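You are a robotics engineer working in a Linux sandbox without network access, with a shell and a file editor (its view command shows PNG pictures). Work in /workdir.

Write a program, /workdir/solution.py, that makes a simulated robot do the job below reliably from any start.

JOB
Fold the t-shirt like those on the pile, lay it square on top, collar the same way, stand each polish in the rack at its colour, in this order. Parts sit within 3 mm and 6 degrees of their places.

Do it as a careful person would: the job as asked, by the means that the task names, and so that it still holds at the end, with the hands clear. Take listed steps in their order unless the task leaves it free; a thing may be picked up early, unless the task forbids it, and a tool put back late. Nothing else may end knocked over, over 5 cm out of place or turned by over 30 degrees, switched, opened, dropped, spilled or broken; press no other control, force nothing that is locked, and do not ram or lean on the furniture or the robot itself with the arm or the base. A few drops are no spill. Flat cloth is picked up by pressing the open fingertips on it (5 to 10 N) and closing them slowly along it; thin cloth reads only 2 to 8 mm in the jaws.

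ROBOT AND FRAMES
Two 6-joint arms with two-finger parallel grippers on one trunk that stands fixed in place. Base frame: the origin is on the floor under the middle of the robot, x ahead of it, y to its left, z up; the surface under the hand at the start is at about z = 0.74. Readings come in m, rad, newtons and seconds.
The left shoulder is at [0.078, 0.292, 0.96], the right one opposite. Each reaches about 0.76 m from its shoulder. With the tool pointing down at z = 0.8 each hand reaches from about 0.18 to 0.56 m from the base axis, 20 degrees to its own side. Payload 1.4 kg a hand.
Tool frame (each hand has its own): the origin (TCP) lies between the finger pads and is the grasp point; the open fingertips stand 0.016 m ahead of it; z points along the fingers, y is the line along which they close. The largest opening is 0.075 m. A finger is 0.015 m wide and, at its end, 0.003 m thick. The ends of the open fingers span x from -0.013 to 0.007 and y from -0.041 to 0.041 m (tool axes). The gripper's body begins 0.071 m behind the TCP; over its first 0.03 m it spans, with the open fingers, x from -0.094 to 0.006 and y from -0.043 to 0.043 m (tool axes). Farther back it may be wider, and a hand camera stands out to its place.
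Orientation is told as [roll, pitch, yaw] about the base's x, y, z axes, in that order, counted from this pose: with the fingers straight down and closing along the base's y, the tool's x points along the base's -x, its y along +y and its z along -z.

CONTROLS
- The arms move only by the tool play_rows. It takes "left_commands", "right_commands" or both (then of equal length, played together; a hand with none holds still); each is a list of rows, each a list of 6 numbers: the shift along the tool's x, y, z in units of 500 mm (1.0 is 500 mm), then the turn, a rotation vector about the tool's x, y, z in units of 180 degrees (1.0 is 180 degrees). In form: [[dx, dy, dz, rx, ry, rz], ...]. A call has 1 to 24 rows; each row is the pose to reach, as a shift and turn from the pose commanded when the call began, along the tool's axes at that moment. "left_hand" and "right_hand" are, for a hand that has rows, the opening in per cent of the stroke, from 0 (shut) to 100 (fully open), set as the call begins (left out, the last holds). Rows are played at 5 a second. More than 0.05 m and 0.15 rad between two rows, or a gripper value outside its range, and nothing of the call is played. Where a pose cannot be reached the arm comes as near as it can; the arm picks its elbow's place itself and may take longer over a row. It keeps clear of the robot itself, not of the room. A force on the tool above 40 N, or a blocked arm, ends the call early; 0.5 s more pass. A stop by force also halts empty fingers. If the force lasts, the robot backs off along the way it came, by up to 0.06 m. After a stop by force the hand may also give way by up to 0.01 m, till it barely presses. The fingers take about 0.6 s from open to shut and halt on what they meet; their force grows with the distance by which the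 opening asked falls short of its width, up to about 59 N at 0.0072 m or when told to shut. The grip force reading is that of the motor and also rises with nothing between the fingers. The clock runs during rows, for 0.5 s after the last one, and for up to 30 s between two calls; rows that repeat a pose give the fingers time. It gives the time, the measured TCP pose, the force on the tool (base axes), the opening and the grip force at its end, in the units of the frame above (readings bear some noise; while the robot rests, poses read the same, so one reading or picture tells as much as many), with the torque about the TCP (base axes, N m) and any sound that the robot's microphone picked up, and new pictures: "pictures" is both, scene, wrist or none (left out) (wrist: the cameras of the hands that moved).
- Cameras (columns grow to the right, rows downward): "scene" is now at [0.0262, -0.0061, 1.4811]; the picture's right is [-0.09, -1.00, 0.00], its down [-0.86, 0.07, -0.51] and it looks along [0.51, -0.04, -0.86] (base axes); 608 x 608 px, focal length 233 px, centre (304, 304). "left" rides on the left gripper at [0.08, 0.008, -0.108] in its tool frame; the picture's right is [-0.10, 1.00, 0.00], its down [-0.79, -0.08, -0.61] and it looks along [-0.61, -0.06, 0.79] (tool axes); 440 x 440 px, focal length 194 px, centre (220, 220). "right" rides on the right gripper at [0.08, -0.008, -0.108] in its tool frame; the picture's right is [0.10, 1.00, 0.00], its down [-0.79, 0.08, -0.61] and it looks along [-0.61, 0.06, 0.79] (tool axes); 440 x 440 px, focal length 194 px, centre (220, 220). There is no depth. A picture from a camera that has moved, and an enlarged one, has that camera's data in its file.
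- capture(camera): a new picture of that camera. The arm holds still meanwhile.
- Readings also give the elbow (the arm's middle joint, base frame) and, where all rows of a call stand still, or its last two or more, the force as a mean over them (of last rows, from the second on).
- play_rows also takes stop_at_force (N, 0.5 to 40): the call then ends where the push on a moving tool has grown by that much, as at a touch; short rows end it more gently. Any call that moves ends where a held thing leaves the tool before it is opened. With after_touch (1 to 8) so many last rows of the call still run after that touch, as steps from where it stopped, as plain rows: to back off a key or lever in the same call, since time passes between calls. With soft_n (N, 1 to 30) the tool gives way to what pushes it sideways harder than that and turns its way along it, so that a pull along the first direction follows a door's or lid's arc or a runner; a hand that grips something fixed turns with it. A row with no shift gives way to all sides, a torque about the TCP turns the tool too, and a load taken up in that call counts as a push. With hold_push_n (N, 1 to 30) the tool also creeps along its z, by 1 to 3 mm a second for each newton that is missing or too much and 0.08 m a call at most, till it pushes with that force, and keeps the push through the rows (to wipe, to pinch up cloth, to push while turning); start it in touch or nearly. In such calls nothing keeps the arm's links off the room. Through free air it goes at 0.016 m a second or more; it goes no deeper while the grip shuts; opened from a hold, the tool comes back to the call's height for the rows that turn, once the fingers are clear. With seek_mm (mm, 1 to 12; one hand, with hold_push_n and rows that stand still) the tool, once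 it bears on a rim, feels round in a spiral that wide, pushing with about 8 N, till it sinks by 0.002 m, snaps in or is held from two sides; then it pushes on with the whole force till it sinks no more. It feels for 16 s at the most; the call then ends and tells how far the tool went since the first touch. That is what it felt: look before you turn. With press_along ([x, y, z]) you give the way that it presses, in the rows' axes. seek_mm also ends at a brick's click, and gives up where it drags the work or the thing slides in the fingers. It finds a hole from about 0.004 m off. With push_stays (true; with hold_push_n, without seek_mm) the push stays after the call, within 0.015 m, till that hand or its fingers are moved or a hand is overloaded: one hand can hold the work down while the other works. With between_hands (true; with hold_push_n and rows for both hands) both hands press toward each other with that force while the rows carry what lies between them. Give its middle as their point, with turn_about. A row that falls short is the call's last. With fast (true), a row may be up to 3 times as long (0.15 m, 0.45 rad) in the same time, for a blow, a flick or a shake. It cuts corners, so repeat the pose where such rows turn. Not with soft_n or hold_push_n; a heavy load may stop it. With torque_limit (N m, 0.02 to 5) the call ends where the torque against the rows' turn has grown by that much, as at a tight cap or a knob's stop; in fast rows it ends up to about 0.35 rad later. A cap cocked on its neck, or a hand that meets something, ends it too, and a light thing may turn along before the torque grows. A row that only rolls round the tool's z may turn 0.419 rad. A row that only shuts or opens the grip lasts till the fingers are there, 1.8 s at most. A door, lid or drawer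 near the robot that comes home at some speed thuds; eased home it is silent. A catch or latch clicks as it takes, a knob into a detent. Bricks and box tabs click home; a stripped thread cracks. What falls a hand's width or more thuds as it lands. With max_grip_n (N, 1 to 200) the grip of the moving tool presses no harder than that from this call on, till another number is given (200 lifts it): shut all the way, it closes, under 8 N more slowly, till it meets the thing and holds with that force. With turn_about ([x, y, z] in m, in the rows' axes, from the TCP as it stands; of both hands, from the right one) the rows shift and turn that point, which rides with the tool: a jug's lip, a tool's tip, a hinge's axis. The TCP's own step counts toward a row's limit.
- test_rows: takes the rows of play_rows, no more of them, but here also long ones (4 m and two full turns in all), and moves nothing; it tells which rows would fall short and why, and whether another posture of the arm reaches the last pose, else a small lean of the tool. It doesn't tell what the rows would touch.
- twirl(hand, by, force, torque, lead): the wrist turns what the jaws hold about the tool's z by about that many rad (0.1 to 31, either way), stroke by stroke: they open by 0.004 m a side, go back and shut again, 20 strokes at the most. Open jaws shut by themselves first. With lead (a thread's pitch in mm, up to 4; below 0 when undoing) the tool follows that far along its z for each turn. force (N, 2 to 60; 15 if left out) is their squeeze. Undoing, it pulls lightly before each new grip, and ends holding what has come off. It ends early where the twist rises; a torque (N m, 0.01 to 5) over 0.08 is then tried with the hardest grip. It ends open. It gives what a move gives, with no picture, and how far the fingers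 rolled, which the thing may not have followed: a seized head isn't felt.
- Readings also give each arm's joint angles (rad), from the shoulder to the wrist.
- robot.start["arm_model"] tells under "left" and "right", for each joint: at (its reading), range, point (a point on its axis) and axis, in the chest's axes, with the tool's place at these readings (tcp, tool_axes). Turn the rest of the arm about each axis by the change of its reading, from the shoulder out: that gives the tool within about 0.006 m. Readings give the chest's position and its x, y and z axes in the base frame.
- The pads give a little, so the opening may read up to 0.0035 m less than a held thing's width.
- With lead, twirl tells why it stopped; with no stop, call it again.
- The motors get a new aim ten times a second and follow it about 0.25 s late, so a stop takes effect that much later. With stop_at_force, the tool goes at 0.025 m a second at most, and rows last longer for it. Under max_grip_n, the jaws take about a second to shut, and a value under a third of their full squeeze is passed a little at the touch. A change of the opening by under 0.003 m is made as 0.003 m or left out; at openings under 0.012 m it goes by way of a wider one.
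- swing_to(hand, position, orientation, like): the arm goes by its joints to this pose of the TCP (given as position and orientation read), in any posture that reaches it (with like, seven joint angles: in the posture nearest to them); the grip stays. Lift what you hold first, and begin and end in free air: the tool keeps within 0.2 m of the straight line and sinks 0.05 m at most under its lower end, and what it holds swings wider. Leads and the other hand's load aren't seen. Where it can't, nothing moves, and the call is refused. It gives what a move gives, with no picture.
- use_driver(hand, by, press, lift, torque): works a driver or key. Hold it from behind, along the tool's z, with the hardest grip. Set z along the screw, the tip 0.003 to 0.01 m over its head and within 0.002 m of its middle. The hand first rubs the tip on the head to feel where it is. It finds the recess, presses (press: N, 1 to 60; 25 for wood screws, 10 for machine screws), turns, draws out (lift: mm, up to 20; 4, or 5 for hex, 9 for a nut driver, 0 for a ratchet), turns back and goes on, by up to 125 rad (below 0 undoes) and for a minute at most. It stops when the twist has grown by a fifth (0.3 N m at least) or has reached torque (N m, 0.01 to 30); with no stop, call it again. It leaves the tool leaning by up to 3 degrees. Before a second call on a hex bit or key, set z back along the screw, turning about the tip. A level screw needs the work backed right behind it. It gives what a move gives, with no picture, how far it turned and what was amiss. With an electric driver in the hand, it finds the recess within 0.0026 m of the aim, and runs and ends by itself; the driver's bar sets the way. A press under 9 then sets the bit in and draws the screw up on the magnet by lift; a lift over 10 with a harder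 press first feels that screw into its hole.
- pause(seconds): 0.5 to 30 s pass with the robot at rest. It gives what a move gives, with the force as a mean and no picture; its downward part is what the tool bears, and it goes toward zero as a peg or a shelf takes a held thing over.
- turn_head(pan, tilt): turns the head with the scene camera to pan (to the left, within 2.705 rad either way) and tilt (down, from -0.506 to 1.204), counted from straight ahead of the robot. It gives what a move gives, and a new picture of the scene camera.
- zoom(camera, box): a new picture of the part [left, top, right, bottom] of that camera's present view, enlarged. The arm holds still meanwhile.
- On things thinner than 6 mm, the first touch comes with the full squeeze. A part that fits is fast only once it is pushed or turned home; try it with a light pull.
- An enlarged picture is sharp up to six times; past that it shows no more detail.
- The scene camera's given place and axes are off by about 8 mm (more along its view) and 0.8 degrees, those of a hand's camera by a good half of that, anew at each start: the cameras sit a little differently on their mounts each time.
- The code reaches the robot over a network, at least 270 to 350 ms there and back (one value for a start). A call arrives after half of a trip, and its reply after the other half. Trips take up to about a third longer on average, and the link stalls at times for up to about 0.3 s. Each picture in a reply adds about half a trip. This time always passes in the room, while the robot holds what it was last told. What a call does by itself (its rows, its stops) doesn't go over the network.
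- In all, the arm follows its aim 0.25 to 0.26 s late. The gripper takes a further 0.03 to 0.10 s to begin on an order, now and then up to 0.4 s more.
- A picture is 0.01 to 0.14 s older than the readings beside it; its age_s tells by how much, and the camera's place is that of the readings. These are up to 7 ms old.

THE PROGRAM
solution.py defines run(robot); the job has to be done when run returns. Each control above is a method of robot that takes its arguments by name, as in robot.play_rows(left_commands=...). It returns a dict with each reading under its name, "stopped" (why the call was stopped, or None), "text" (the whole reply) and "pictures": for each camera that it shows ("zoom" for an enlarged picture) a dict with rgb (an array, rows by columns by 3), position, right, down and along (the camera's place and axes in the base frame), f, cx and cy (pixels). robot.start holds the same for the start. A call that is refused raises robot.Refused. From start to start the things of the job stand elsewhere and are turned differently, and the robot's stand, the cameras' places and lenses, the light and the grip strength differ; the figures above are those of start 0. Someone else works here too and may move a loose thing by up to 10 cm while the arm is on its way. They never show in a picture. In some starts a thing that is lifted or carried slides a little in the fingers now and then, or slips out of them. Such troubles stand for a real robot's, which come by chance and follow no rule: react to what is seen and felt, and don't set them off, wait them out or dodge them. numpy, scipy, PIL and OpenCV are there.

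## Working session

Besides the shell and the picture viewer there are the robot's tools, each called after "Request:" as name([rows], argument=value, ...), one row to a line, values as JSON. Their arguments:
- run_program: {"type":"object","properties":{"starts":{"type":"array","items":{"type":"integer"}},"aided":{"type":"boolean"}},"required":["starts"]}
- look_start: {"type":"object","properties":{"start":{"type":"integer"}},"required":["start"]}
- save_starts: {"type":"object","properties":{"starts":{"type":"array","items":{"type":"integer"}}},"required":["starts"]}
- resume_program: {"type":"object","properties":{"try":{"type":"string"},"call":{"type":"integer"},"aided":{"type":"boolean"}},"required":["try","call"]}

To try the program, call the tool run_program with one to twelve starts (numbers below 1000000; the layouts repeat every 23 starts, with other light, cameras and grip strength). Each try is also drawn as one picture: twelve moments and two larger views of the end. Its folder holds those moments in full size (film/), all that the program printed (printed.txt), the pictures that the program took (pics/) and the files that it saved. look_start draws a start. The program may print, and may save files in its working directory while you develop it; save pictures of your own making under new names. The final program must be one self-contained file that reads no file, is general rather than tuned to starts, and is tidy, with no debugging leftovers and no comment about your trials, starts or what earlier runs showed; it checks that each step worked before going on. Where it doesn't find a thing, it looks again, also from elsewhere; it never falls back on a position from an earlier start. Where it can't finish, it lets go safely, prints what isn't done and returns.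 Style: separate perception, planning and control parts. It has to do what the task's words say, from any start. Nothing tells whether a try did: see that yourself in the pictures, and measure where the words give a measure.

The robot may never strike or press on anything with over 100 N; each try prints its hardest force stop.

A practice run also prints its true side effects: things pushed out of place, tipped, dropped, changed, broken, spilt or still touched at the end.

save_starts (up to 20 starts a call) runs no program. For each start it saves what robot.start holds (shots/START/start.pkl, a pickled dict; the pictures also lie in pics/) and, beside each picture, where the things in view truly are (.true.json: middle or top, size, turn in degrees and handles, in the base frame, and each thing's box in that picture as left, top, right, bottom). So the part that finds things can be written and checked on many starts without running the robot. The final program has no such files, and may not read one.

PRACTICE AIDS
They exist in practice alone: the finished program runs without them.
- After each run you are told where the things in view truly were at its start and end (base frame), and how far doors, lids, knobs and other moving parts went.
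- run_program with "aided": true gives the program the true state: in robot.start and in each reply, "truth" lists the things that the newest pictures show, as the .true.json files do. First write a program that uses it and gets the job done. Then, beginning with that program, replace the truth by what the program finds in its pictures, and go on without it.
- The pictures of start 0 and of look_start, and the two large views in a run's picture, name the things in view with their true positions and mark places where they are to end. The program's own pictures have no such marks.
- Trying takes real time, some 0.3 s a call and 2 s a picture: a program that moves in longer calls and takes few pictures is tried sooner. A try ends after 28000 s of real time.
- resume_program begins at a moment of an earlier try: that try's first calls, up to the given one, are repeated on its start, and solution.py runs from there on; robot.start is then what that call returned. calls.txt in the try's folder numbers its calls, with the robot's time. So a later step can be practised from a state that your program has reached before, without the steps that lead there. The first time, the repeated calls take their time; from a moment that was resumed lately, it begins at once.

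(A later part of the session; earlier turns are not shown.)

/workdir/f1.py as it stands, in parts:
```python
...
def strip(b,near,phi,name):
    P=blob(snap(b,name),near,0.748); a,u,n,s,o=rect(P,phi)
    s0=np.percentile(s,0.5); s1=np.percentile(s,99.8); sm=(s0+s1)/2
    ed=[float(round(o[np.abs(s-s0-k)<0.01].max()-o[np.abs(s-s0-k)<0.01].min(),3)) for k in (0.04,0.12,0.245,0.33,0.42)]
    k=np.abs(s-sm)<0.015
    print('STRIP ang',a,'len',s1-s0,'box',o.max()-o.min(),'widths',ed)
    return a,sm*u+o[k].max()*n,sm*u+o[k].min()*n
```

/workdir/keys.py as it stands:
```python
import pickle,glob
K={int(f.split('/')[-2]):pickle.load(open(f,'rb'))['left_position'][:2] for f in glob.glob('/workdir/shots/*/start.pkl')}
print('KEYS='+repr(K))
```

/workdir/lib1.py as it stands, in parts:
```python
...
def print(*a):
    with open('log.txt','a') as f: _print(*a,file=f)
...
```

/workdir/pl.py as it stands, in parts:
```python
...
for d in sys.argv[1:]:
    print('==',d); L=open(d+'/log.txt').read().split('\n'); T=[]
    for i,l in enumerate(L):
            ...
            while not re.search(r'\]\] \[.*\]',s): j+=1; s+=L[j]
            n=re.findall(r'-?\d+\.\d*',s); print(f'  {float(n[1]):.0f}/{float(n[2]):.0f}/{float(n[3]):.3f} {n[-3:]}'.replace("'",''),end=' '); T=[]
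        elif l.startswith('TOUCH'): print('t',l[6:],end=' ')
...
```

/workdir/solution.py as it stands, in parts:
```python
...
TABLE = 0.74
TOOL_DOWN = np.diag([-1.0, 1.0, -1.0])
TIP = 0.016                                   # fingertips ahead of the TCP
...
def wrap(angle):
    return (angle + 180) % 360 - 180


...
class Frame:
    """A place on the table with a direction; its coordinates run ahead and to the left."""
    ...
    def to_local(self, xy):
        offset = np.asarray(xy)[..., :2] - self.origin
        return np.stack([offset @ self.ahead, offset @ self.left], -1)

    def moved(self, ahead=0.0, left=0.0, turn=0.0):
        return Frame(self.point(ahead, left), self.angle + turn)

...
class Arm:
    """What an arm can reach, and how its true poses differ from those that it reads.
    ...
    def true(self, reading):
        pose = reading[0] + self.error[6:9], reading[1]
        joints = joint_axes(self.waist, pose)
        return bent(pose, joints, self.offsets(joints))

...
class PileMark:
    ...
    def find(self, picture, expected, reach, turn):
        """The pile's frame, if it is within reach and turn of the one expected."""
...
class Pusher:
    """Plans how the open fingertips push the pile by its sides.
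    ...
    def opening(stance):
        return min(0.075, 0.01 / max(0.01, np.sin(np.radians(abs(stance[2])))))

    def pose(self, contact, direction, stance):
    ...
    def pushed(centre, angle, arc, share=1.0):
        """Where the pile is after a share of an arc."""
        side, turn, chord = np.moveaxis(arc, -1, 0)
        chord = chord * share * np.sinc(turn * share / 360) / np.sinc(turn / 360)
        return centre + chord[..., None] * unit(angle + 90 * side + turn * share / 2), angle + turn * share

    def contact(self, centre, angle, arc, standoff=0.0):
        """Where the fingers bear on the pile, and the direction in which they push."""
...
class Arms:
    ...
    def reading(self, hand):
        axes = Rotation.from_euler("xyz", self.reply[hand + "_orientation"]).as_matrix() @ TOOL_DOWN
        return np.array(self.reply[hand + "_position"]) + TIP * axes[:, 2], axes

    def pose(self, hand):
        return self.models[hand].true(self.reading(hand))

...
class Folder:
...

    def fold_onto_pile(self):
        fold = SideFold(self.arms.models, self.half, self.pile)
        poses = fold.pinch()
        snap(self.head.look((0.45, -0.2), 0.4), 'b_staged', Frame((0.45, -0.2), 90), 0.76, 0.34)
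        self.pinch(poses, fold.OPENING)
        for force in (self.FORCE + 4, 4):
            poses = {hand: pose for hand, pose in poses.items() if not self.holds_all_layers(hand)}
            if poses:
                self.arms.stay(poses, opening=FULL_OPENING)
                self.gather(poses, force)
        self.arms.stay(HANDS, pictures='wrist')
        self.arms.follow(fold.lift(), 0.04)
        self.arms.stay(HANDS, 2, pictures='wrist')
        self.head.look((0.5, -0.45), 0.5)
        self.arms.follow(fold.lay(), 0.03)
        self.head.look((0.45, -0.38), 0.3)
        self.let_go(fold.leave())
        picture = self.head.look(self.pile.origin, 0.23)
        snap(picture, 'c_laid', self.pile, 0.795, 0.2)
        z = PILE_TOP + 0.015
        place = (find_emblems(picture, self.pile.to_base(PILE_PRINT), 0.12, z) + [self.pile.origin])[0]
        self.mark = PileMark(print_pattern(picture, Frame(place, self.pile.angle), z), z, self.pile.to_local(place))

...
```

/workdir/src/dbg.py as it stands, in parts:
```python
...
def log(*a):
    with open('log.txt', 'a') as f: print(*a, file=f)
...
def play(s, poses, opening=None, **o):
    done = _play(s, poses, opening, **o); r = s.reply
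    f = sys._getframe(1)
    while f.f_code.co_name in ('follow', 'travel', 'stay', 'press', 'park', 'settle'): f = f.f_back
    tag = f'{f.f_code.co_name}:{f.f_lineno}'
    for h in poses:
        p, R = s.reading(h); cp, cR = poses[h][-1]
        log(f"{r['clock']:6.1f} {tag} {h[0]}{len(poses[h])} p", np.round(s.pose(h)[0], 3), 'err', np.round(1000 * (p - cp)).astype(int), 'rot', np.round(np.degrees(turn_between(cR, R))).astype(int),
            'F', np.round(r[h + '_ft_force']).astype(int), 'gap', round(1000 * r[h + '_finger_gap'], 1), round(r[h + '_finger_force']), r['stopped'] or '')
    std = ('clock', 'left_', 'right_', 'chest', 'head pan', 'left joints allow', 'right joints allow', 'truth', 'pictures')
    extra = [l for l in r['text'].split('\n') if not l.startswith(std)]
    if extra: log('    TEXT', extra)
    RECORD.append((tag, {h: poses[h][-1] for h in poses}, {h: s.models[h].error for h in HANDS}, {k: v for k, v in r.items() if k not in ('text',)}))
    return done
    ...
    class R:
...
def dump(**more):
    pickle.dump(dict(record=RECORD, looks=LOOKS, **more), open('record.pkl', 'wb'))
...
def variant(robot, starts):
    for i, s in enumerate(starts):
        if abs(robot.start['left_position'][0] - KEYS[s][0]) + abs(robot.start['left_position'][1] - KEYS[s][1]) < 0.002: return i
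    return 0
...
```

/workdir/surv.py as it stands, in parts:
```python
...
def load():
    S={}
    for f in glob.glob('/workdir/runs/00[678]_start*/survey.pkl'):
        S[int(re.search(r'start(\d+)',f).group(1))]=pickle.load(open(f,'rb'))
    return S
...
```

```bash
cd /workdir; sed -i "s/'truth', 'pictures')$/'truth', 'pictures', 'stops so far')/" src/dbg.py; cp runs/023_start1/solution.py sol023.py; cat > pd.py <<'EOF'
import sys,re,ast,pickle,numpy as np
import sol023 as S
from sol023 import *
def reading(r,h='right'):
    axes=Rotation.from_euler("xyz",r[h+"_orientation"]).as_matrix()@TOOL_DOWN
    return np.array(r[h+"_position"])+TIP*axes[:,2],axes
def slabs(truth):
    T=sorted([t for t in truth if 'folded' in t['name']],key=lambda t:t['centre'][2])
    return [Frame(t['centre'],t['yaw']+90) for t in T] if len(T)==2 else None
out=[]
for s in (0,1,2,4,5,7,9,11,12,13,14,15):
    d=f'runs/023_start{s}'; R=pickle.load(open(d+'/record.pkl','rb')); txt=open(d+'/log.txt').read()
    plans=[(m.start(),[float(v) for v in re.findall(r'-?\d+\.\d*',m.group(0))]) for m in re.finditer(r'PLAN.*?\]\] \[.*?\]',txt,re.S)]
    piles=[(m.start(),[float(v) for v in m.group(1).split(',')]) for m in re.finditer(r'PILE F\(([^)]*)\)',txt)]
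    lo=txt.find('fold_onto_pile'); looks=[(l[5],slabs(l[4])) for l in R['looks'] if slabs(l[4])]
    rec=[r for r in R['record'] if r[0]=='push:956']
    k=0
    for pos,n in plans:
        m=re.search(r' *([\d.]+) push:956 ',txt[pos:]); nx=txt.find('PLAN',pos+5)
        if not m or (nx>0 and pos+m.start()>nx): continue
        seg=txt[pos:nx if nx>0 else None]; tl=[float(x) for x in re.findall(r'([\d.]+) push:956 ',seg)][-1]
        r=[r for r in rec if abs(r[3]['clock']-tl)<0.06][0]; arm=Arm('right',r[2]['right'])
        est=[p for q,p in piles if q<pos][-1]; est=Frame(est[:2],est[2]); arc=np.array(n[1:4]); st=np.array(n[-3:])
        b=[l for t,l in looks if t<tl]; a=[l for t,l in looks if t>tl]
        if not a or not b: continue
        b,a=b[-1],a[0]; P=Pusher.__new__(Pusher); w=P.opening(st); most=min(1,3.5*w/arc[2])
        path=[P.pose(*P.contact(est.origin,est.angle,arc,0.03),st)]+[P.pose(*P.contact(*P.pushed(est.origin,est.angle,arc,t),arc),st) for t in np.linspace(0,most,12)]
        p,A=arm.true(reading(r[3])); c,C=arm.true(r[1]['right']); side=90*arc[0]; dep=(0.122,0.1075)[int(arc[0])%2]
        F=np.array([p+(0.007 if st[0] else -0.008)*A[:,0]+g*(w/2+0.0015)*A[:,1] for g in (-1,1)])
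        L=[a[j].moved(turn=side).to_local(F) for j in (0,1)]; o=np.argsort(L[0][:,1])
        e0=b[0].moved(turn=side).to_local(path[1][0])[1]
        loaded=0<lo<pos; out.append(dict(s=s,loaded=loaded,arc=arc,st=st,w=w,most=most,path=path,before=b,after=a,end=(p,A),cmd=(c,C),arm=arm))
        if arc[2]*most>0.045:
            print(f"{s:2d} {'L' if loaded else ' '} {arc[0]:.0f}/{arc[1]*most:4.0f}/{arc[2]*most:.3f} {st.astype(int)} turn lo {wrap(a[0].angle-b[0].angle):4.0f} top {wrap(a[1].angle-b[1].angle):4.0f} e {1000*e0:4.0f}->{1000*L[0][:,1].mean():4.0f} gapLo",(1000*(-dep-L[0][o,0])).round().astype(int),'Top',(1000*(-dep-L[1][o,0])).round().astype(int),'z',(1000*(F[o,2]-TABLE)).round().astype(int),'lag',(1000*Frame((0,0),a[0].angle+side).to_local(p-c)).round().astype(int))
pickle.dump(out,open('pushes.pkl','wb')); print(len(out))
EOF
grep -m8 -o "push:[0-9]*" runs/023_start1/log.txt | sort | uniq -c; python3 pd.py
```

```text
      2 push:950
      2 push:952
      2 push:956
      1 push:957
      1 push:958Traceback (most recent call last):
  File "/workdir/pd.py", line 24, in <module>
    b=[l for t,l in looks if t<tl]; a=[l for t,l in looks if t>tl]
                             ^^^^
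TypeError: '<' not supported between instances of 'NoneType' and 'float'
```

```bash
cd /workdir; for s in 1 2 4 5 11 14 15; do grep -B2 "passed its limit" runs/023_start$s/log.txt | grep -v TEXT | grep "passed its" | cut -c1-120 | sed "s/^/$s /"; done; for s in 0 5; do grep -B1 -m1 "robot's body" runs/023_start$s/log.txt | cut -c1-130; done
```

```text
1  300.8 push:952 r3 p [ 0.316 -0.262  0.745] err [11  0 11] rot [ 0 -2  0] F [0 0 1] gap 74.9 0 stopped in row 3 (right h
1  380.8 push:952 r3 p [ 0.44  -0.416  0.742] err [ 6 -6 12] rot [-1 -1  0] F [0 0 0] gap 74.9 0 stopped in row 3 (right h
2  225.5 gather:918 l1 p [0.628 0.097 0.74 ] err [ 6  1 25] rot [ 0 -1  0] F [ 4 -2  1] gap 4.0 0 stopped in row 1 (left h
2  225.5 gather:918 r1 p [ 0.53  -0.053  0.748] err [18  2 21] rot [ 1 -4  0] F [11  6  0] gap 1.9 53 stopped in row 1 (le
4  164.3 push:952 r3 p [ 0.383 -0.175  0.743] err [ 2  0 10] rot [ 0 -1  0] F [0 0 0] gap 74.5 0 stopped in row 3 (right h
4  283.7 push:952 r3 p [ 0.519 -0.314  0.741] err [ 6 -3 14] rot [-1 -1  0] F [-1  0  1] gap 74.9 0 stopped in row 3 (righ
5  244.2 push:956 r11 p [ 0.321 -0.484  0.756] err [-31  -9   3] rot [0 2 2] F [ 0 -1  0] gap 74.7 0 stopped in row 10 (ri
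5  253.9 push:952 r3 p [ 0.289 -0.507  0.747] err [12 -9 16] rot [-2 -3  0] F [-2  0  0] gap 74.7 0 stopped in row 3 (righ
11  328.2 push:952 r3 p [ 0.336 -0.294  0.746] err [13  0 12] rot [ 0 -2  0] F [-2  0  1] gap 74.6 0 stopped in row 3 (righ
14  131.5 push:952 r3 p [ 0.369 -0.526  0.742] err [ 5 -3 12] rot [ 0 -2  0] F [0 0 1] gap 74.9 0 stopped in row 3 (right h
14  144.1 push:952 r4 p [ 0.477 -0.265  0.753] err [23  2 27] rot [ 1 -5  0] F [0 0 0] gap 22.8 0 stopped in row 3 (right h
15  266.7 push:952 r3 p [ 0.532 -0.333  0.742] err [ 4 -1 15] rot [-1 -1  0] F [1 0 0] gap 74.9 0 stopped in row 3 (right h
 139.6 push:950 r16 p [ 0.295 -0.264  0.788] err [ 0  2 31] rot [0 0 0] F [-3 -3  2] gap 74.9 0 
    TEXT ["right hand out of reach, approached as far as the arm can: row 16 (row 16: the arm would meet the robot's body; short b
 298.6 push:952 r4 p [ 0.317 -0.478  0.747] err [ 15 -11  16] rot [-2 -3  0] F [-2  2  1] gap 74.7 0 
    TEXT ["right hand out of reach, approached as far as the arm can: row 2 (row 2: the arm would meet the robot's body; short by 
```

```bash
cd /workdir; python3 - <<'EOF'
s=open('pd.py').read()
s=s.replace("looks=[(l[5],slabs(l[4])) for l in R['looks'] if slabs(l[4])]","""looks=[]
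    for m in re.finditer(r'(   truth .*\\n)+',txt):
        T=list({t['centre'][2]>0.76:t for t in [ast.literal_eval(l[9:]) for l in m.group(0).strip('\\n').split('\\n')] if 'folded' in t['name']}.values())
        if slabs(T): looks.append((m.start(),slabs(T)))""")
s=s.replace("b=[l for t,l in looks if t<tl]; a=[l for t,l in looks if t>tl]","b=[l for t,l in looks if t<pos]; a=[l for t,l in looks if t>pos and (nx<0 or t<nx)]")
open('pd.py','w').write(s)
EOF
python3 pd.py
```

```text
 0   1/  40/0.184 [ 0 35  0] turn lo   17 top   22 e  -29-> -45 gapLo [-8 15] Top [11 25] z [41 18] lag [-16  -3]
 0   1/  18/0.100 [ 0 37  0] turn lo   12 top   14 e  -34-> -46 gapLo [-10  10] Top [17 25] z [27 17] lag [-18  -3]
 1   1/  52/0.165 [ 0 41  0] turn lo   40 top   45 e  -45-> -59 gapLo [-6 14] Top [13 23] z [28 11] lag [-11  -1]
 1   0/  38/0.090 [ 0 37  0] turn lo   20 top   20 e  -57-> -83 gapLo [-21  11] Top [-7 17] z [11 10] lag [-6 -2]
 1 L 2/ -36/0.060 [  3 -52   0] turn lo  -19 top  -22 e   19->  52 gapLo [ -5 -18] Top [ -4 -23] z [12 12] lag [-11   1]
 1 L 3/ -68/0.104 [3 0 0] turn lo  -43 top  -50 e   52->  78 gapLo [-12 -36] Top [  8 -13] z [19 17] lag [-13  -4]
 1 L 1/ -32/0.066 [ 3 11  0] turn lo  -23 top  -26 e   49->  64 gapLo [ -6 -17] Top [-1 -5] z [14  8] lag [-10  -2]
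 1 L 3/ -15/0.060 [3 0 0] turn lo  -18 top  -19 e   39->  44 gapLo [-10  -5] Top [-7  7] z [11 12] lag [-9  4]
 1 L 3/  19/0.120 [ 3 19  0] turn lo   15 top   18 e   -5-> -18 gapLo [-9 -2] Top [-9  2] z [5 6] lag [-10   2]
 2   1/  38/0.150 [ 0 47  0] turn lo   28 top   34 e  -36-> -53 gapLo [-9 12] Top [14 24] z [37 20] lag [-17  -4]
 2   0/  42/0.080 [ 0 42  0] turn lo   23 top   23 e  -55-> -82 gapLo [-21  14] Top [-5 21] z [11 11] lag [-6 -1]
 2   2/  -4/0.063 [ 0 26  0] turn lo    0 top   -2 e  -16-> -17 gapLo [ 7 11] Top [15 12] z [3 7] lag [-3 -6]
 2   0/  21/0.049 [ 0 20  0] turn lo   10 top   10 e  -53-> -71 gapLo [-6 15] Top [ 0 15] z [11 11] lag [-6 -1]
 2 L 2/ -38/0.089 [  3 -43   0] turn lo  -28 top  -28 e   20->  32 gapLo [ -5 -10] Top [ -2 -14] z [12 12] lag [-8  1]
 4   1/  54/0.212 [ 0 42  0] turn lo   20 top   26 e  -35-> -48 gapLo [-3 18] Top [15 25] z [41 17] lag [-15  -3]
 4   1/  28/0.121 [ 0 42  0] turn lo   20 top   23 e  -39-> -55 gapLo [-16   9] Top [17 27] z [30 20] lag [-17  -4]
 4   0/  38/0.086 [ 0 38  0] turn lo   30 top   30 e  -55-> -79 gapLo [-11  14] Top [10 21] z [11 10] lag [-6 -4]
 4   2/  30/0.060 [ 0 -1  0] turn lo   19 top   19 e  -92->-103 gapLo [-25   5] Top [ 0 16] z [8 8] lag [-5  2]
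 4   2/ -28/0.046 [0 4 0] turn lo  -11 top  -14 e   -7->  21 gapLo [6 7] Top [10 -9] z [8 8] lag [-6 -1]
 4   0/  -7/0.090 [ 0 -6  0] turn lo    5 top    3 e   -9->   5 gapLo [17 21] Top [20  6] z [7 7] lag [-7  0]
 4 L 2/ -48/0.077 [  3 -60   0] turn lo  -29 top  -32 e   -5->  39 gapLo [ -5 -13] Top [ -1 -22] z [10 10] lag [-11   1]
 4 L 3/ -68/0.124 [3 0 0] turn lo  -48 top  -55 e   38->  71 gapLo [ 5 -6] Top [ 7 -9] z [15 14] lag [-13   0]
 4 L 1/ -30/0.060 [ 3 13  0] turn lo  -18 top  -24 e   24->  44 gapLo [-4 -7] Top [ 0 -1] z [30  3] lag [-10  -3]
 4 L 3/ -15/0.060 [3 1 0] turn lo  -12 top  -14 e   58->  65 gapLo [ -6 -11] Top [-3 -3] z [ 7 26] lag [-11   3]
 4 L 3/  21/0.084 [ 3 21  0] turn lo   15 top   17 e    3-> -13 gapLo [-12  -6] Top [-14  -6] z [ 5 10] lag [-9  2]
 5   1/  88/0.198 [ 0 22  0] turn lo   40 top   43 e  -62-> -66 gapLo [ 8 24] Top [16 25] z [35  9] lag [-13  -1]
 5   1/  46/0.109 [ 0 21  0] turn lo   37 top   42 e  -61-> -78 gapLo [-13  12] Top [18 28] z [29 19] lag [-12  -1]
 5   0/  13/0.056 [ 0 13  0] turn lo   18 top   18 e  -44-> -34 gapLo [14 23] Top [26 18] z [13 12] lag [-7 -4]
 5 L 2/ -60/0.100 [  0 -34   0] turn lo  -34 top  -40 e    6->  62 gapLo [  2 -16] Top [  7 -19] z [16 17] lag [-18   5]
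 5 L 3/ -45/0.100 [  3 -15   0] turn lo  -38 top  -43 e   25->  37 gapLo [6 6] Top [17 15] z [10 10] lag [-7 -1]
 5 L 0/ -14/0.059 [  3 -16   0] turn lo   -5 top   -7 e   13->  24 gapLo [15  9] Top [19 14] z [13 13] lag [-30 -11]
 5 L 3/ -18/0.050 [ 0 -4  0] turn lo  -18 top  -17 e   49->  52 gapLo [5 5] Top [16 16] z [10 11] lag [-11   3]
 7   1/   0/0.136 [ 0 59  0] turn lo    1 top    1 e   -5->  -6 gapLo [-5 -3] Top [14 11] z [31 29] lag [-23  -8]
 7   0/  50/0.111 [ 0 50  0] turn lo   45 top   44 e  -37-> -41 gapLo [ 7 17] Top [10 17] z [14 13] lag [-8 -4]
 7 L 2/ -56/0.099 [3 0 0] turn lo  -32 top  -35 e   19->  61 gapLo [ -6 -34] Top [ -1 -28] z [13 14] lag [-15   3]
 7 L 3/  -1/0.088 [ 3 -1  0] turn lo  -10 top   -9 e   15->   6 gapLo [3 7] Top [ 8 19] z [12 13] lag [-16   6]
 9   1/  93/0.238 [0 7 0] turn lo   12 top   30 e  -49-> -79 gapLo [-72 -36] Top [ 7 19] z [51 18] lag [-14  -6]
 9   1/  30/0.150 [ 0 -7  0] turn lo    7 top   17 e  -53-> -60 gapLo [-108  -60] Top [10 23] z [52 21] lag [-11  -7]
 9   1/  46/0.120 [0 7 0] turn lo    2 top   50 e  -69-> -38 gapLo [-273 -200] Top [18 17] z [49 27] lag [-3 -4]
11   2/  30/0.060 [  0 -38   0] turn lo   11 top   17 e  -52-> -79 gapLo [-32  -3] Top [-4 13] z [18 26] lag [-13   6]
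11   0/  87/0.167 [  0 -52   0] turn lo   60 top   64 e  -73->-103 gapLo [-23  18] Top [ 1 27] z [37 20] lag [-19  -5]
11   0/ -26/0.098 [ 1 -9  0] turn lo  -19 top  -24 e   -5->  28 gapLo [-16  -2] Top [4 2] z [22 13] lag [-15 -14]
11 L 2/ -51/0.083 [ 3 -4  0] turn lo  -32 top  -33 e   32->  64 gapLo [ -7 -29] Top [ -5 -28] z [11 12] lag [-11   6]
11 L 3/  -0/0.116 [3 0 0] turn lo  -12 top   -9 e   14->  -5 gapLo [2 8] Top [19 28] z [6 6] lag [-10  -2]
12   1/  24/0.143 [ 0 55  0] turn lo   15 top   22 e  -29-> -40 gapLo [-4 14] Top [14 21] z [28 17] lag [-16  -3]
12   0/  47/0.090 [ 0 47  0] turn lo   24 top   24 e  -56-> -85 gapLo [-27  14] Top [-9 21] z [8 7] lag [-5 -2]
12   2/   0/0.078 [ 0 26  0] turn lo    6 top    3 e  -32-> -21 gapLo [ 7 11] Top [16 12] z [3 9] lag [-8  2]
12   0/  20/0.052 [ 0 19  0] turn lo   17 top   17 e  -47-> -41 gapLo [ 9 20] Top [11 14] z [9 8] lag [-7 -3]
12 L 2/ -56/0.085 [  3 -21   0] turn lo  -38 top  -48 e   16->  42 gapLo [25 10] Top [65 56] z [12 13] lag [-21   1]
12 L 3/ -30/0.097 [ 0 -3  0] turn lo  -27 top  -32 e    3->   8 gapLo [-20 -21] Top [-8  3] z [22 22] lag [-8  4]
13   1/  44/0.096 [ 0 34  0] turn lo   31 top   37 e  -59-> -77 gapLo [-7 14] Top [20 29] z [16 11] lag [-10  -1]
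13   0/  36/0.058 [ 0 36  0] turn lo   23 top   24 e  -58-> -83 gapLo [-15  13] Top [ 7 23] z [8 7] lag [-6 -2]
14   1/  -8/0.053 [ 1 98  0] turn lo   -7 top   -7 e   10->  12 gapLo [-3  2] Top [7 9] z [23 -3] lag [-10  -2]
14   1/  95/0.194 [ 1 95  0] turn lo   30 top   53 e  -57-> -91 gapLo [-85 -47] Top [-4  4] z [39 14] lag [-22  -8]
14   3/ -18/0.086 [ 1 99  0] turn lo  -20 top  -51 e   81->  35 gapLo [ -2 -12] Top [8 6] z [ 7 26] lag [-9  3]
14   3/ -15/0.060 [ 1 46  0] turn lo  -13 top  -13 e   37->  43 gapLo [ -5 -22] Top [11  2] z [ 5 30] lag [-12   2]
14   1/  63/0.190 [ 1 46  0] turn lo   11 top   26 e  -24-> -60 gapLo [-42 -16] Top [-3 12] z [44 12] lag [-15  -6]
15   1/  51/0.131 [ 0 43  0] turn lo   37 top   44 e  -53-> -73 gapLo [-14  10] Top [12 22] z [20 10] lag [-10  -3]
15   0/  46/0.073 [ 0 46  0] turn lo   24 top   24 e  -62-> -89 gapLo [-31  10] Top [-12  17] z [9 9] lag [-6 -2]
15 L 2/ -40/0.064 [  3 -49   0] turn lo  -23 top  -25 e   14->  44 gapLo [ -6 -17] Top [ -3 -23] z [13 14] lag [-14   2]
15 L 3/ -57/0.101 [  3 -56   0] turn lo  -41 top  -46 e   35->  67 gapLo [12  3] Top [10 -1] z [11 11] lag [-10   1]
15 L 1/ -30/0.060 [ 3 17  0] turn lo  -20 top  -24 e   44->  64 gapLo [ -6 -11] Top [-3 -6] z [15  8] lag [-9 -4]
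15 L 3/ -15/0.060 [ 3 25  0] turn lo  -11 top  -11 e   17->  29 gapLo [-9 -4] Top [-10  -3] z [ 8 14] lag [-10   1]
15 L 3/ -10/0.056 [ 3 29  0] turn lo   -4 top   -4 e    3->  16 gapLo [-10  -5] Top [-11  -3] z [ 6 11] lag [-9 -2]
135
```

```bash
cd /workdir && wc -l src/*.py && cat mk.sh && cat src/a_geometry.py
```

```text
  242 src/a_geometry.py
  278 src/b_perception.py
  217 src/c_planning.py
  133 src/d_control.py
   55 src/dbg.py
  134 src/e_job.py
 1059 total
#!/bin/bash
cd /workdir; (cat src/[a-e]_*.py; python3 keys.py; cat src/dbg.py "$@") > solution.py; python3 -m py_compile solution.py; date
"""Folds a t-shirt onto a pile of folded ones and stands nail polishes in their rack.

The left hand cannot reach the pile, and a neat fold takes two hands. So the pile is slid to
where both hands reach, the shirt is folded onto it, and the pile is slid back to its place.

Lengths are in metres and angles in degrees unless a name says otherwise. A pose is a pair of the
fingertips' place and the tool's axes, both in the base frame.
"""
import copy

import cv2
import numpy as np
from scipy import ndimage, optimize, stats
from scipy.spatial.transform import Rotation

# ======================================================================================
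# Geometry
# ======================================================================================
HANDS = ("left", "right")
UP = np.array([0.0, 0.0, 1.0])
TABLE = 0.74
TOOL_DOWN = np.diag([-1.0, 1.0, -1.0])
TIP = 0.016                                   # fingertips ahead of the TCP
LENS = np.array([0.08, 0.0, -0.108 - TIP])    # hand camera, from the fingertips in tool axes
WAIST = {"left": np.array([0.06, 0.3, 0.96]),  # on each arm's upright axis, level with its shoulder
         "right": np.array([0.06, -0.3, 0.96])}
SHOULDER_OUT, UPPER_ARM, FOREARM, WRIST_LINK, WRIST_ZERO = 0.02, 0.264, 0.2523, 0.074, 1.331
HAND = np.array([0.044, 0.0, 0.166 + TIP])    # from the last two axes to the fingertips
STIFFNESS = np.array([80.0, 80.0, 80.0, 10.0, 10.0, 10.0])  # of the joints, N m / rad


class Trouble(Exception):
    """A step could not be done."""


def unit(angle):
    angle = np.radians(angle)
    return np.stack([np.cos(angle), np.sin(angle)], -1)


def bearing(vector):
    vector = np.asarray(vector)
    return np.degrees(np.arctan2(vector[..., 1], vector[..., 0]))


def wrap(angle):
    return (angle + 180) % 360 - 180


def length(vector):
    return np.linalg.norm(vector, axis=-1)


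def at_height(xy, z):
    xy = np.asarray(xy, float)
    return np.concatenate([xy, np.broadcast_to(z, xy.shape[:-1])[..., None]], -1)


def turn_between(first, second):
    """The rotation vector (rad, base axes) that takes one set of axes to another."""
    return Rotation.from_matrix(second @ first.T).as_rotvec()


def turned(axes, rotation_vector):
    rotations = Rotation.from_rotvec(np.reshape(rotation_vector, (-1, 3))).as_matrix()
    return rotations.reshape(np.shape(rotation_vector) + (3,)) @ axes


class Frame:
    """A place on the table with a direction; its coordinates run ahead and to the left."""

    def __init__(self, origin, angle):
        self.origin, self.angle = np.array(origin[:2], float), float(angle)
        self.ahead, self.left = unit(angle), unit(angle + 90)

    def point(self, ahead, left=0.0):
        return self.origin + np.multiply.outer(ahead, self.ahead) + np.multiply.outer(left, self.left)

    def to_base(self, local):
        local = np.asarray(local, float)
        return self.point(local[..., 0], local[..., 1])

    def to_local(self, xy):
        offset = np.asarray(xy)[..., :2] - self.origin
        return np.stack([offset @ self.ahead, offset @ self.left], -1)

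    def moved(self, ahead=0.0, left=0.0, turn=0.0):
        return Frame(self.point(ahead, left), self.angle + turn)

    def towards(self, other, share):
        return Frame(self.origin + share * (other.origin - self.origin),
                     self.angle + share * wrap(other.angle - self.angle))

    def near(self, other, distance, angle):
        return length(self.origin - other.origin) <= distance and abs(wrap(self.angle - other.angle)) <= angle


def tilted(axes, tilt):
    """Axes after the fingers have swung along the level vector tilt, by as many degrees as that is long."""
    tilt = np.radians(tilt)
    return turned(axes, np.stack([tilt[..., 1], -tilt[..., 0], 0 * tilt[..., 0]], -1))


def attitude(heading, tilt=(0.0, 0.0)):
    """Tool axes: fingers down with the camera behind as seen along heading, then tilted."""
    return tilted(turned(TOOL_DOWN, np.multiply.outer(np.radians(heading), UP)), tilt)


def raised(pose, height):
    return pose[0] + height * UP, pose[1]


def backed(pose, distance):
    return pose[0] - distance * pose[1][:, 2], pose[1]


def at_plate(lens):
    """Whether a hand camera would meet the plate that the robot's arms stand on."""
    return (lens[..., 0] < 0.195) & (abs(lens[..., 1]) < 0.48) & (lens[..., 2] < 0.91)


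def posture(waist, place, axes):
    """Swing, reach and height of the wrist, and lean, side tilt and roll of the tool (rad)."""
    x, z = axes[..., 0], axes[..., 2]
    wrist = place - axes @ HAND - waist
    out = wrist[..., :2]
    radial = at_height(out / length(out)[..., None], 0.0)
    lean = np.arctan2((z * radial).sum(-1), -z[..., 2])
    side = np.arcsin(np.clip((z * np.cross(UP, radial)).sum(-1), -1, 1))
    unrolled = -(np.cos(lean)[..., None] * radial + np.sin(lean)[..., None] * UP)
    roll = np.arctan2(-(np.cross(unrolled, x) * z).sum(-1), (unrolled * x).sum(-1))
    return np.array([np.arctan2(out[..., 1], out[..., 0]), length(out), wrist[..., 2], lean, side, roll])


def pose_of(waist, stance):
    """The inverse of posture."""
    swing, reach, height, lean, side, roll = stance
    radial = np.array([np.cos(swing), np.sin(swing), 0.0])
    unrolled = -(np.cos(lean) * radial + np.sin(lean) * UP)
    z = np.cos(side) * (np.sin(lean) * radial - np.cos(lean) * UP) + np.sin(side) * np.cross(UP, radial)
    x = np.cos(roll) * unrolled - np.sin(roll) * np.cross(z, unrolled)
    axes = np.stack([x, np.cross(z, x), z], 1)
    return waist + height * UP + reach * radial + axes @ HAND, axes


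def arm_bend(stance):
    """Span from shoulder to forearm's end, the upper arm's slant and the wrist's pitch (rad)."""
    _, reach, height, lean, _, _ = stance
    out = reach - WRIST_LINK * np.sin(lean) - SHOULDER_OUT
    up = height + WRIST_LINK * np.cos(lean)
    span = np.hypot(out, up)
    cosine = (UPPER_ARM ** 2 + span ** 2 - FOREARM ** 2) / (2 * UPPER_ARM * span)
    slant = np.arctan2(out, up) - np.arccos(np.clip(cosine, -1, 1))
    rise = np.arctan2(up - UPPER_ARM * np.cos(slant), out - UPPER_ARM * np.sin(slant))
    return span, slant, WRIST_ZERO - lean + rise


def joint_axes(waist, pose):
    """A point and a direction for each joint's axis, from the shoulder out."""
    stance = posture(waist, *pose)
    swing, reach, height, lean, _, _ = stance
    slant = arm_bend(stance)[1]
    radial = np.array([np.cos(swing), np.sin(swing), 0.0])
    across = np.array([-radial[1], radial[0], 0.0])
    shoulder = waist + SHOULDER_OUT * radial
    elbow = shoulder + UPPER_ARM * (np.sin(slant) * radial + np.cos(slant) * UP)
    wrist = waist + height * UP + reach * radial
    link = np.sin(lean) * radial - np.cos(lean) * UP
    return (np.array([waist, shoulder, elbow, wrist - WRIST_LINK * link, wrist, wrist]),
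            np.array([UP, across, across, across, np.cross(link, across), pose[1][:, 2]]))


def bent(pose, joints, turns):
    """The pose after each of the joints has turned by so much (rad)."""
    place, axes = pose
    rotations = Rotation.from_rotvec(joints[1] * turns[:, None]).as_matrix()
    for point, rotation in zip(joints[0][::-1], rotations[::-1]):
        place, axes = point + rotation @ (place - point), rotation @ axes
    return place, axes


class Arm:
    """What an arm can reach, and how its true poses differ from those that it reads.

    error holds the six joints' offsets, a shift of the whole arm, its droop with reach, and the
    shift and turn of the camera on its mount.
    """
    ERROR_SPREAD = np.array([0.012] * 3 + [0.05] * 3 + [0.015, 0.015, 0.008, 0.012] + [0.003] * 3 + [0.005] * 3)
    USUAL_DROOP = 0.02

    def __init__(self, hand, error=np.zeros(16)):
        self.hand, self.error = hand, error
        self.waist = WAIST[hand] + error[6:9]

    def offsets(self, joints):
        reach = length((joints[0][3] - joints[0][0])[:2])
        return self.error[:6] + self.error[9] * (reach - 0.35) * np.eye(6)[1]

    def true(self, reading):
        pose = reading[0] + self.error[6:9], reading[1]
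        joints = joint_axes(self.waist, pose)
        return bent(pose, joints, self.offsets(joints))

    def reading(self, pose):
        joints = joint_axes(self.waist, pose)
        place, axes = bent(pose, joints, -self.offsets(joints))
        return place - self.error[6:9], axes

    def camera_error(self, reading, lens):
        """Shift and turn from where the hand camera is said to be to where it is."""
        place, axes = self.true(reading)
        true_lens = place + axes @ (reading[1].T @ (lens - reading[0]) + self.error[10:13])
        return np.r_[true_lens - lens, turn_between(reading[1], turned(axes, axes @ self.error[13:]))]

    def bearing(self, place):
        return bearing(np.asarray(place)[..., :2] - self.waist[:2])

    def reaches(self, place, axes, span_limit=0.5):
        stance = posture(self.waist, place, axes)
        span, _, pitch = arm_bend(stance)
        lens = place + axes @ LENS
        return ((span < span_limit) & (span > 0.15) & (abs(pitch) < 1.42) & (abs(stance[4]) < 1.4)
                & (abs(stance[5]) < 2.02 - abs(self.error[5])) & (lens[..., 2] > TABLE + 0.032) & ~at_plate(lens))

    def nearest(self, place, axes, span_limit=0.5):
        """The reachable pose at a place that is tilted least from the axes wanted."""
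        place, best = np.asarray(place, float), np.zeros(2)
        if not self.reaches(place, axes, span_limit):
            for step, count in ((6.0, 20), (1.0, 12)):
                steps = step * np.arange(-count, count + 1)
                tilts = best + np.stack(np.meshgrid(steps, steps), -1).reshape(-1, 2)
                tilts = tilts[self.reaches(place, tilted(axes, tilts), span_limit)]
                if not len(tilts):
                    raise Trouble(f"the {self.hand} hand cannot reach {np.round(place, 2)}")
                best = tilts[length(tilts).argmin()]
        return place, tilted(axes, best)

    def pressing(self, pose, force):
        """The pose to aim at so that the soft arm, held up at pose, bears there with force (N)."""
        points, axes = joints = joint_axes(self.waist, pose)
        return bent(pose, joints, (np.cross(pose[0] - points, force) * axes).sum(1) / STIFFNESS)
```

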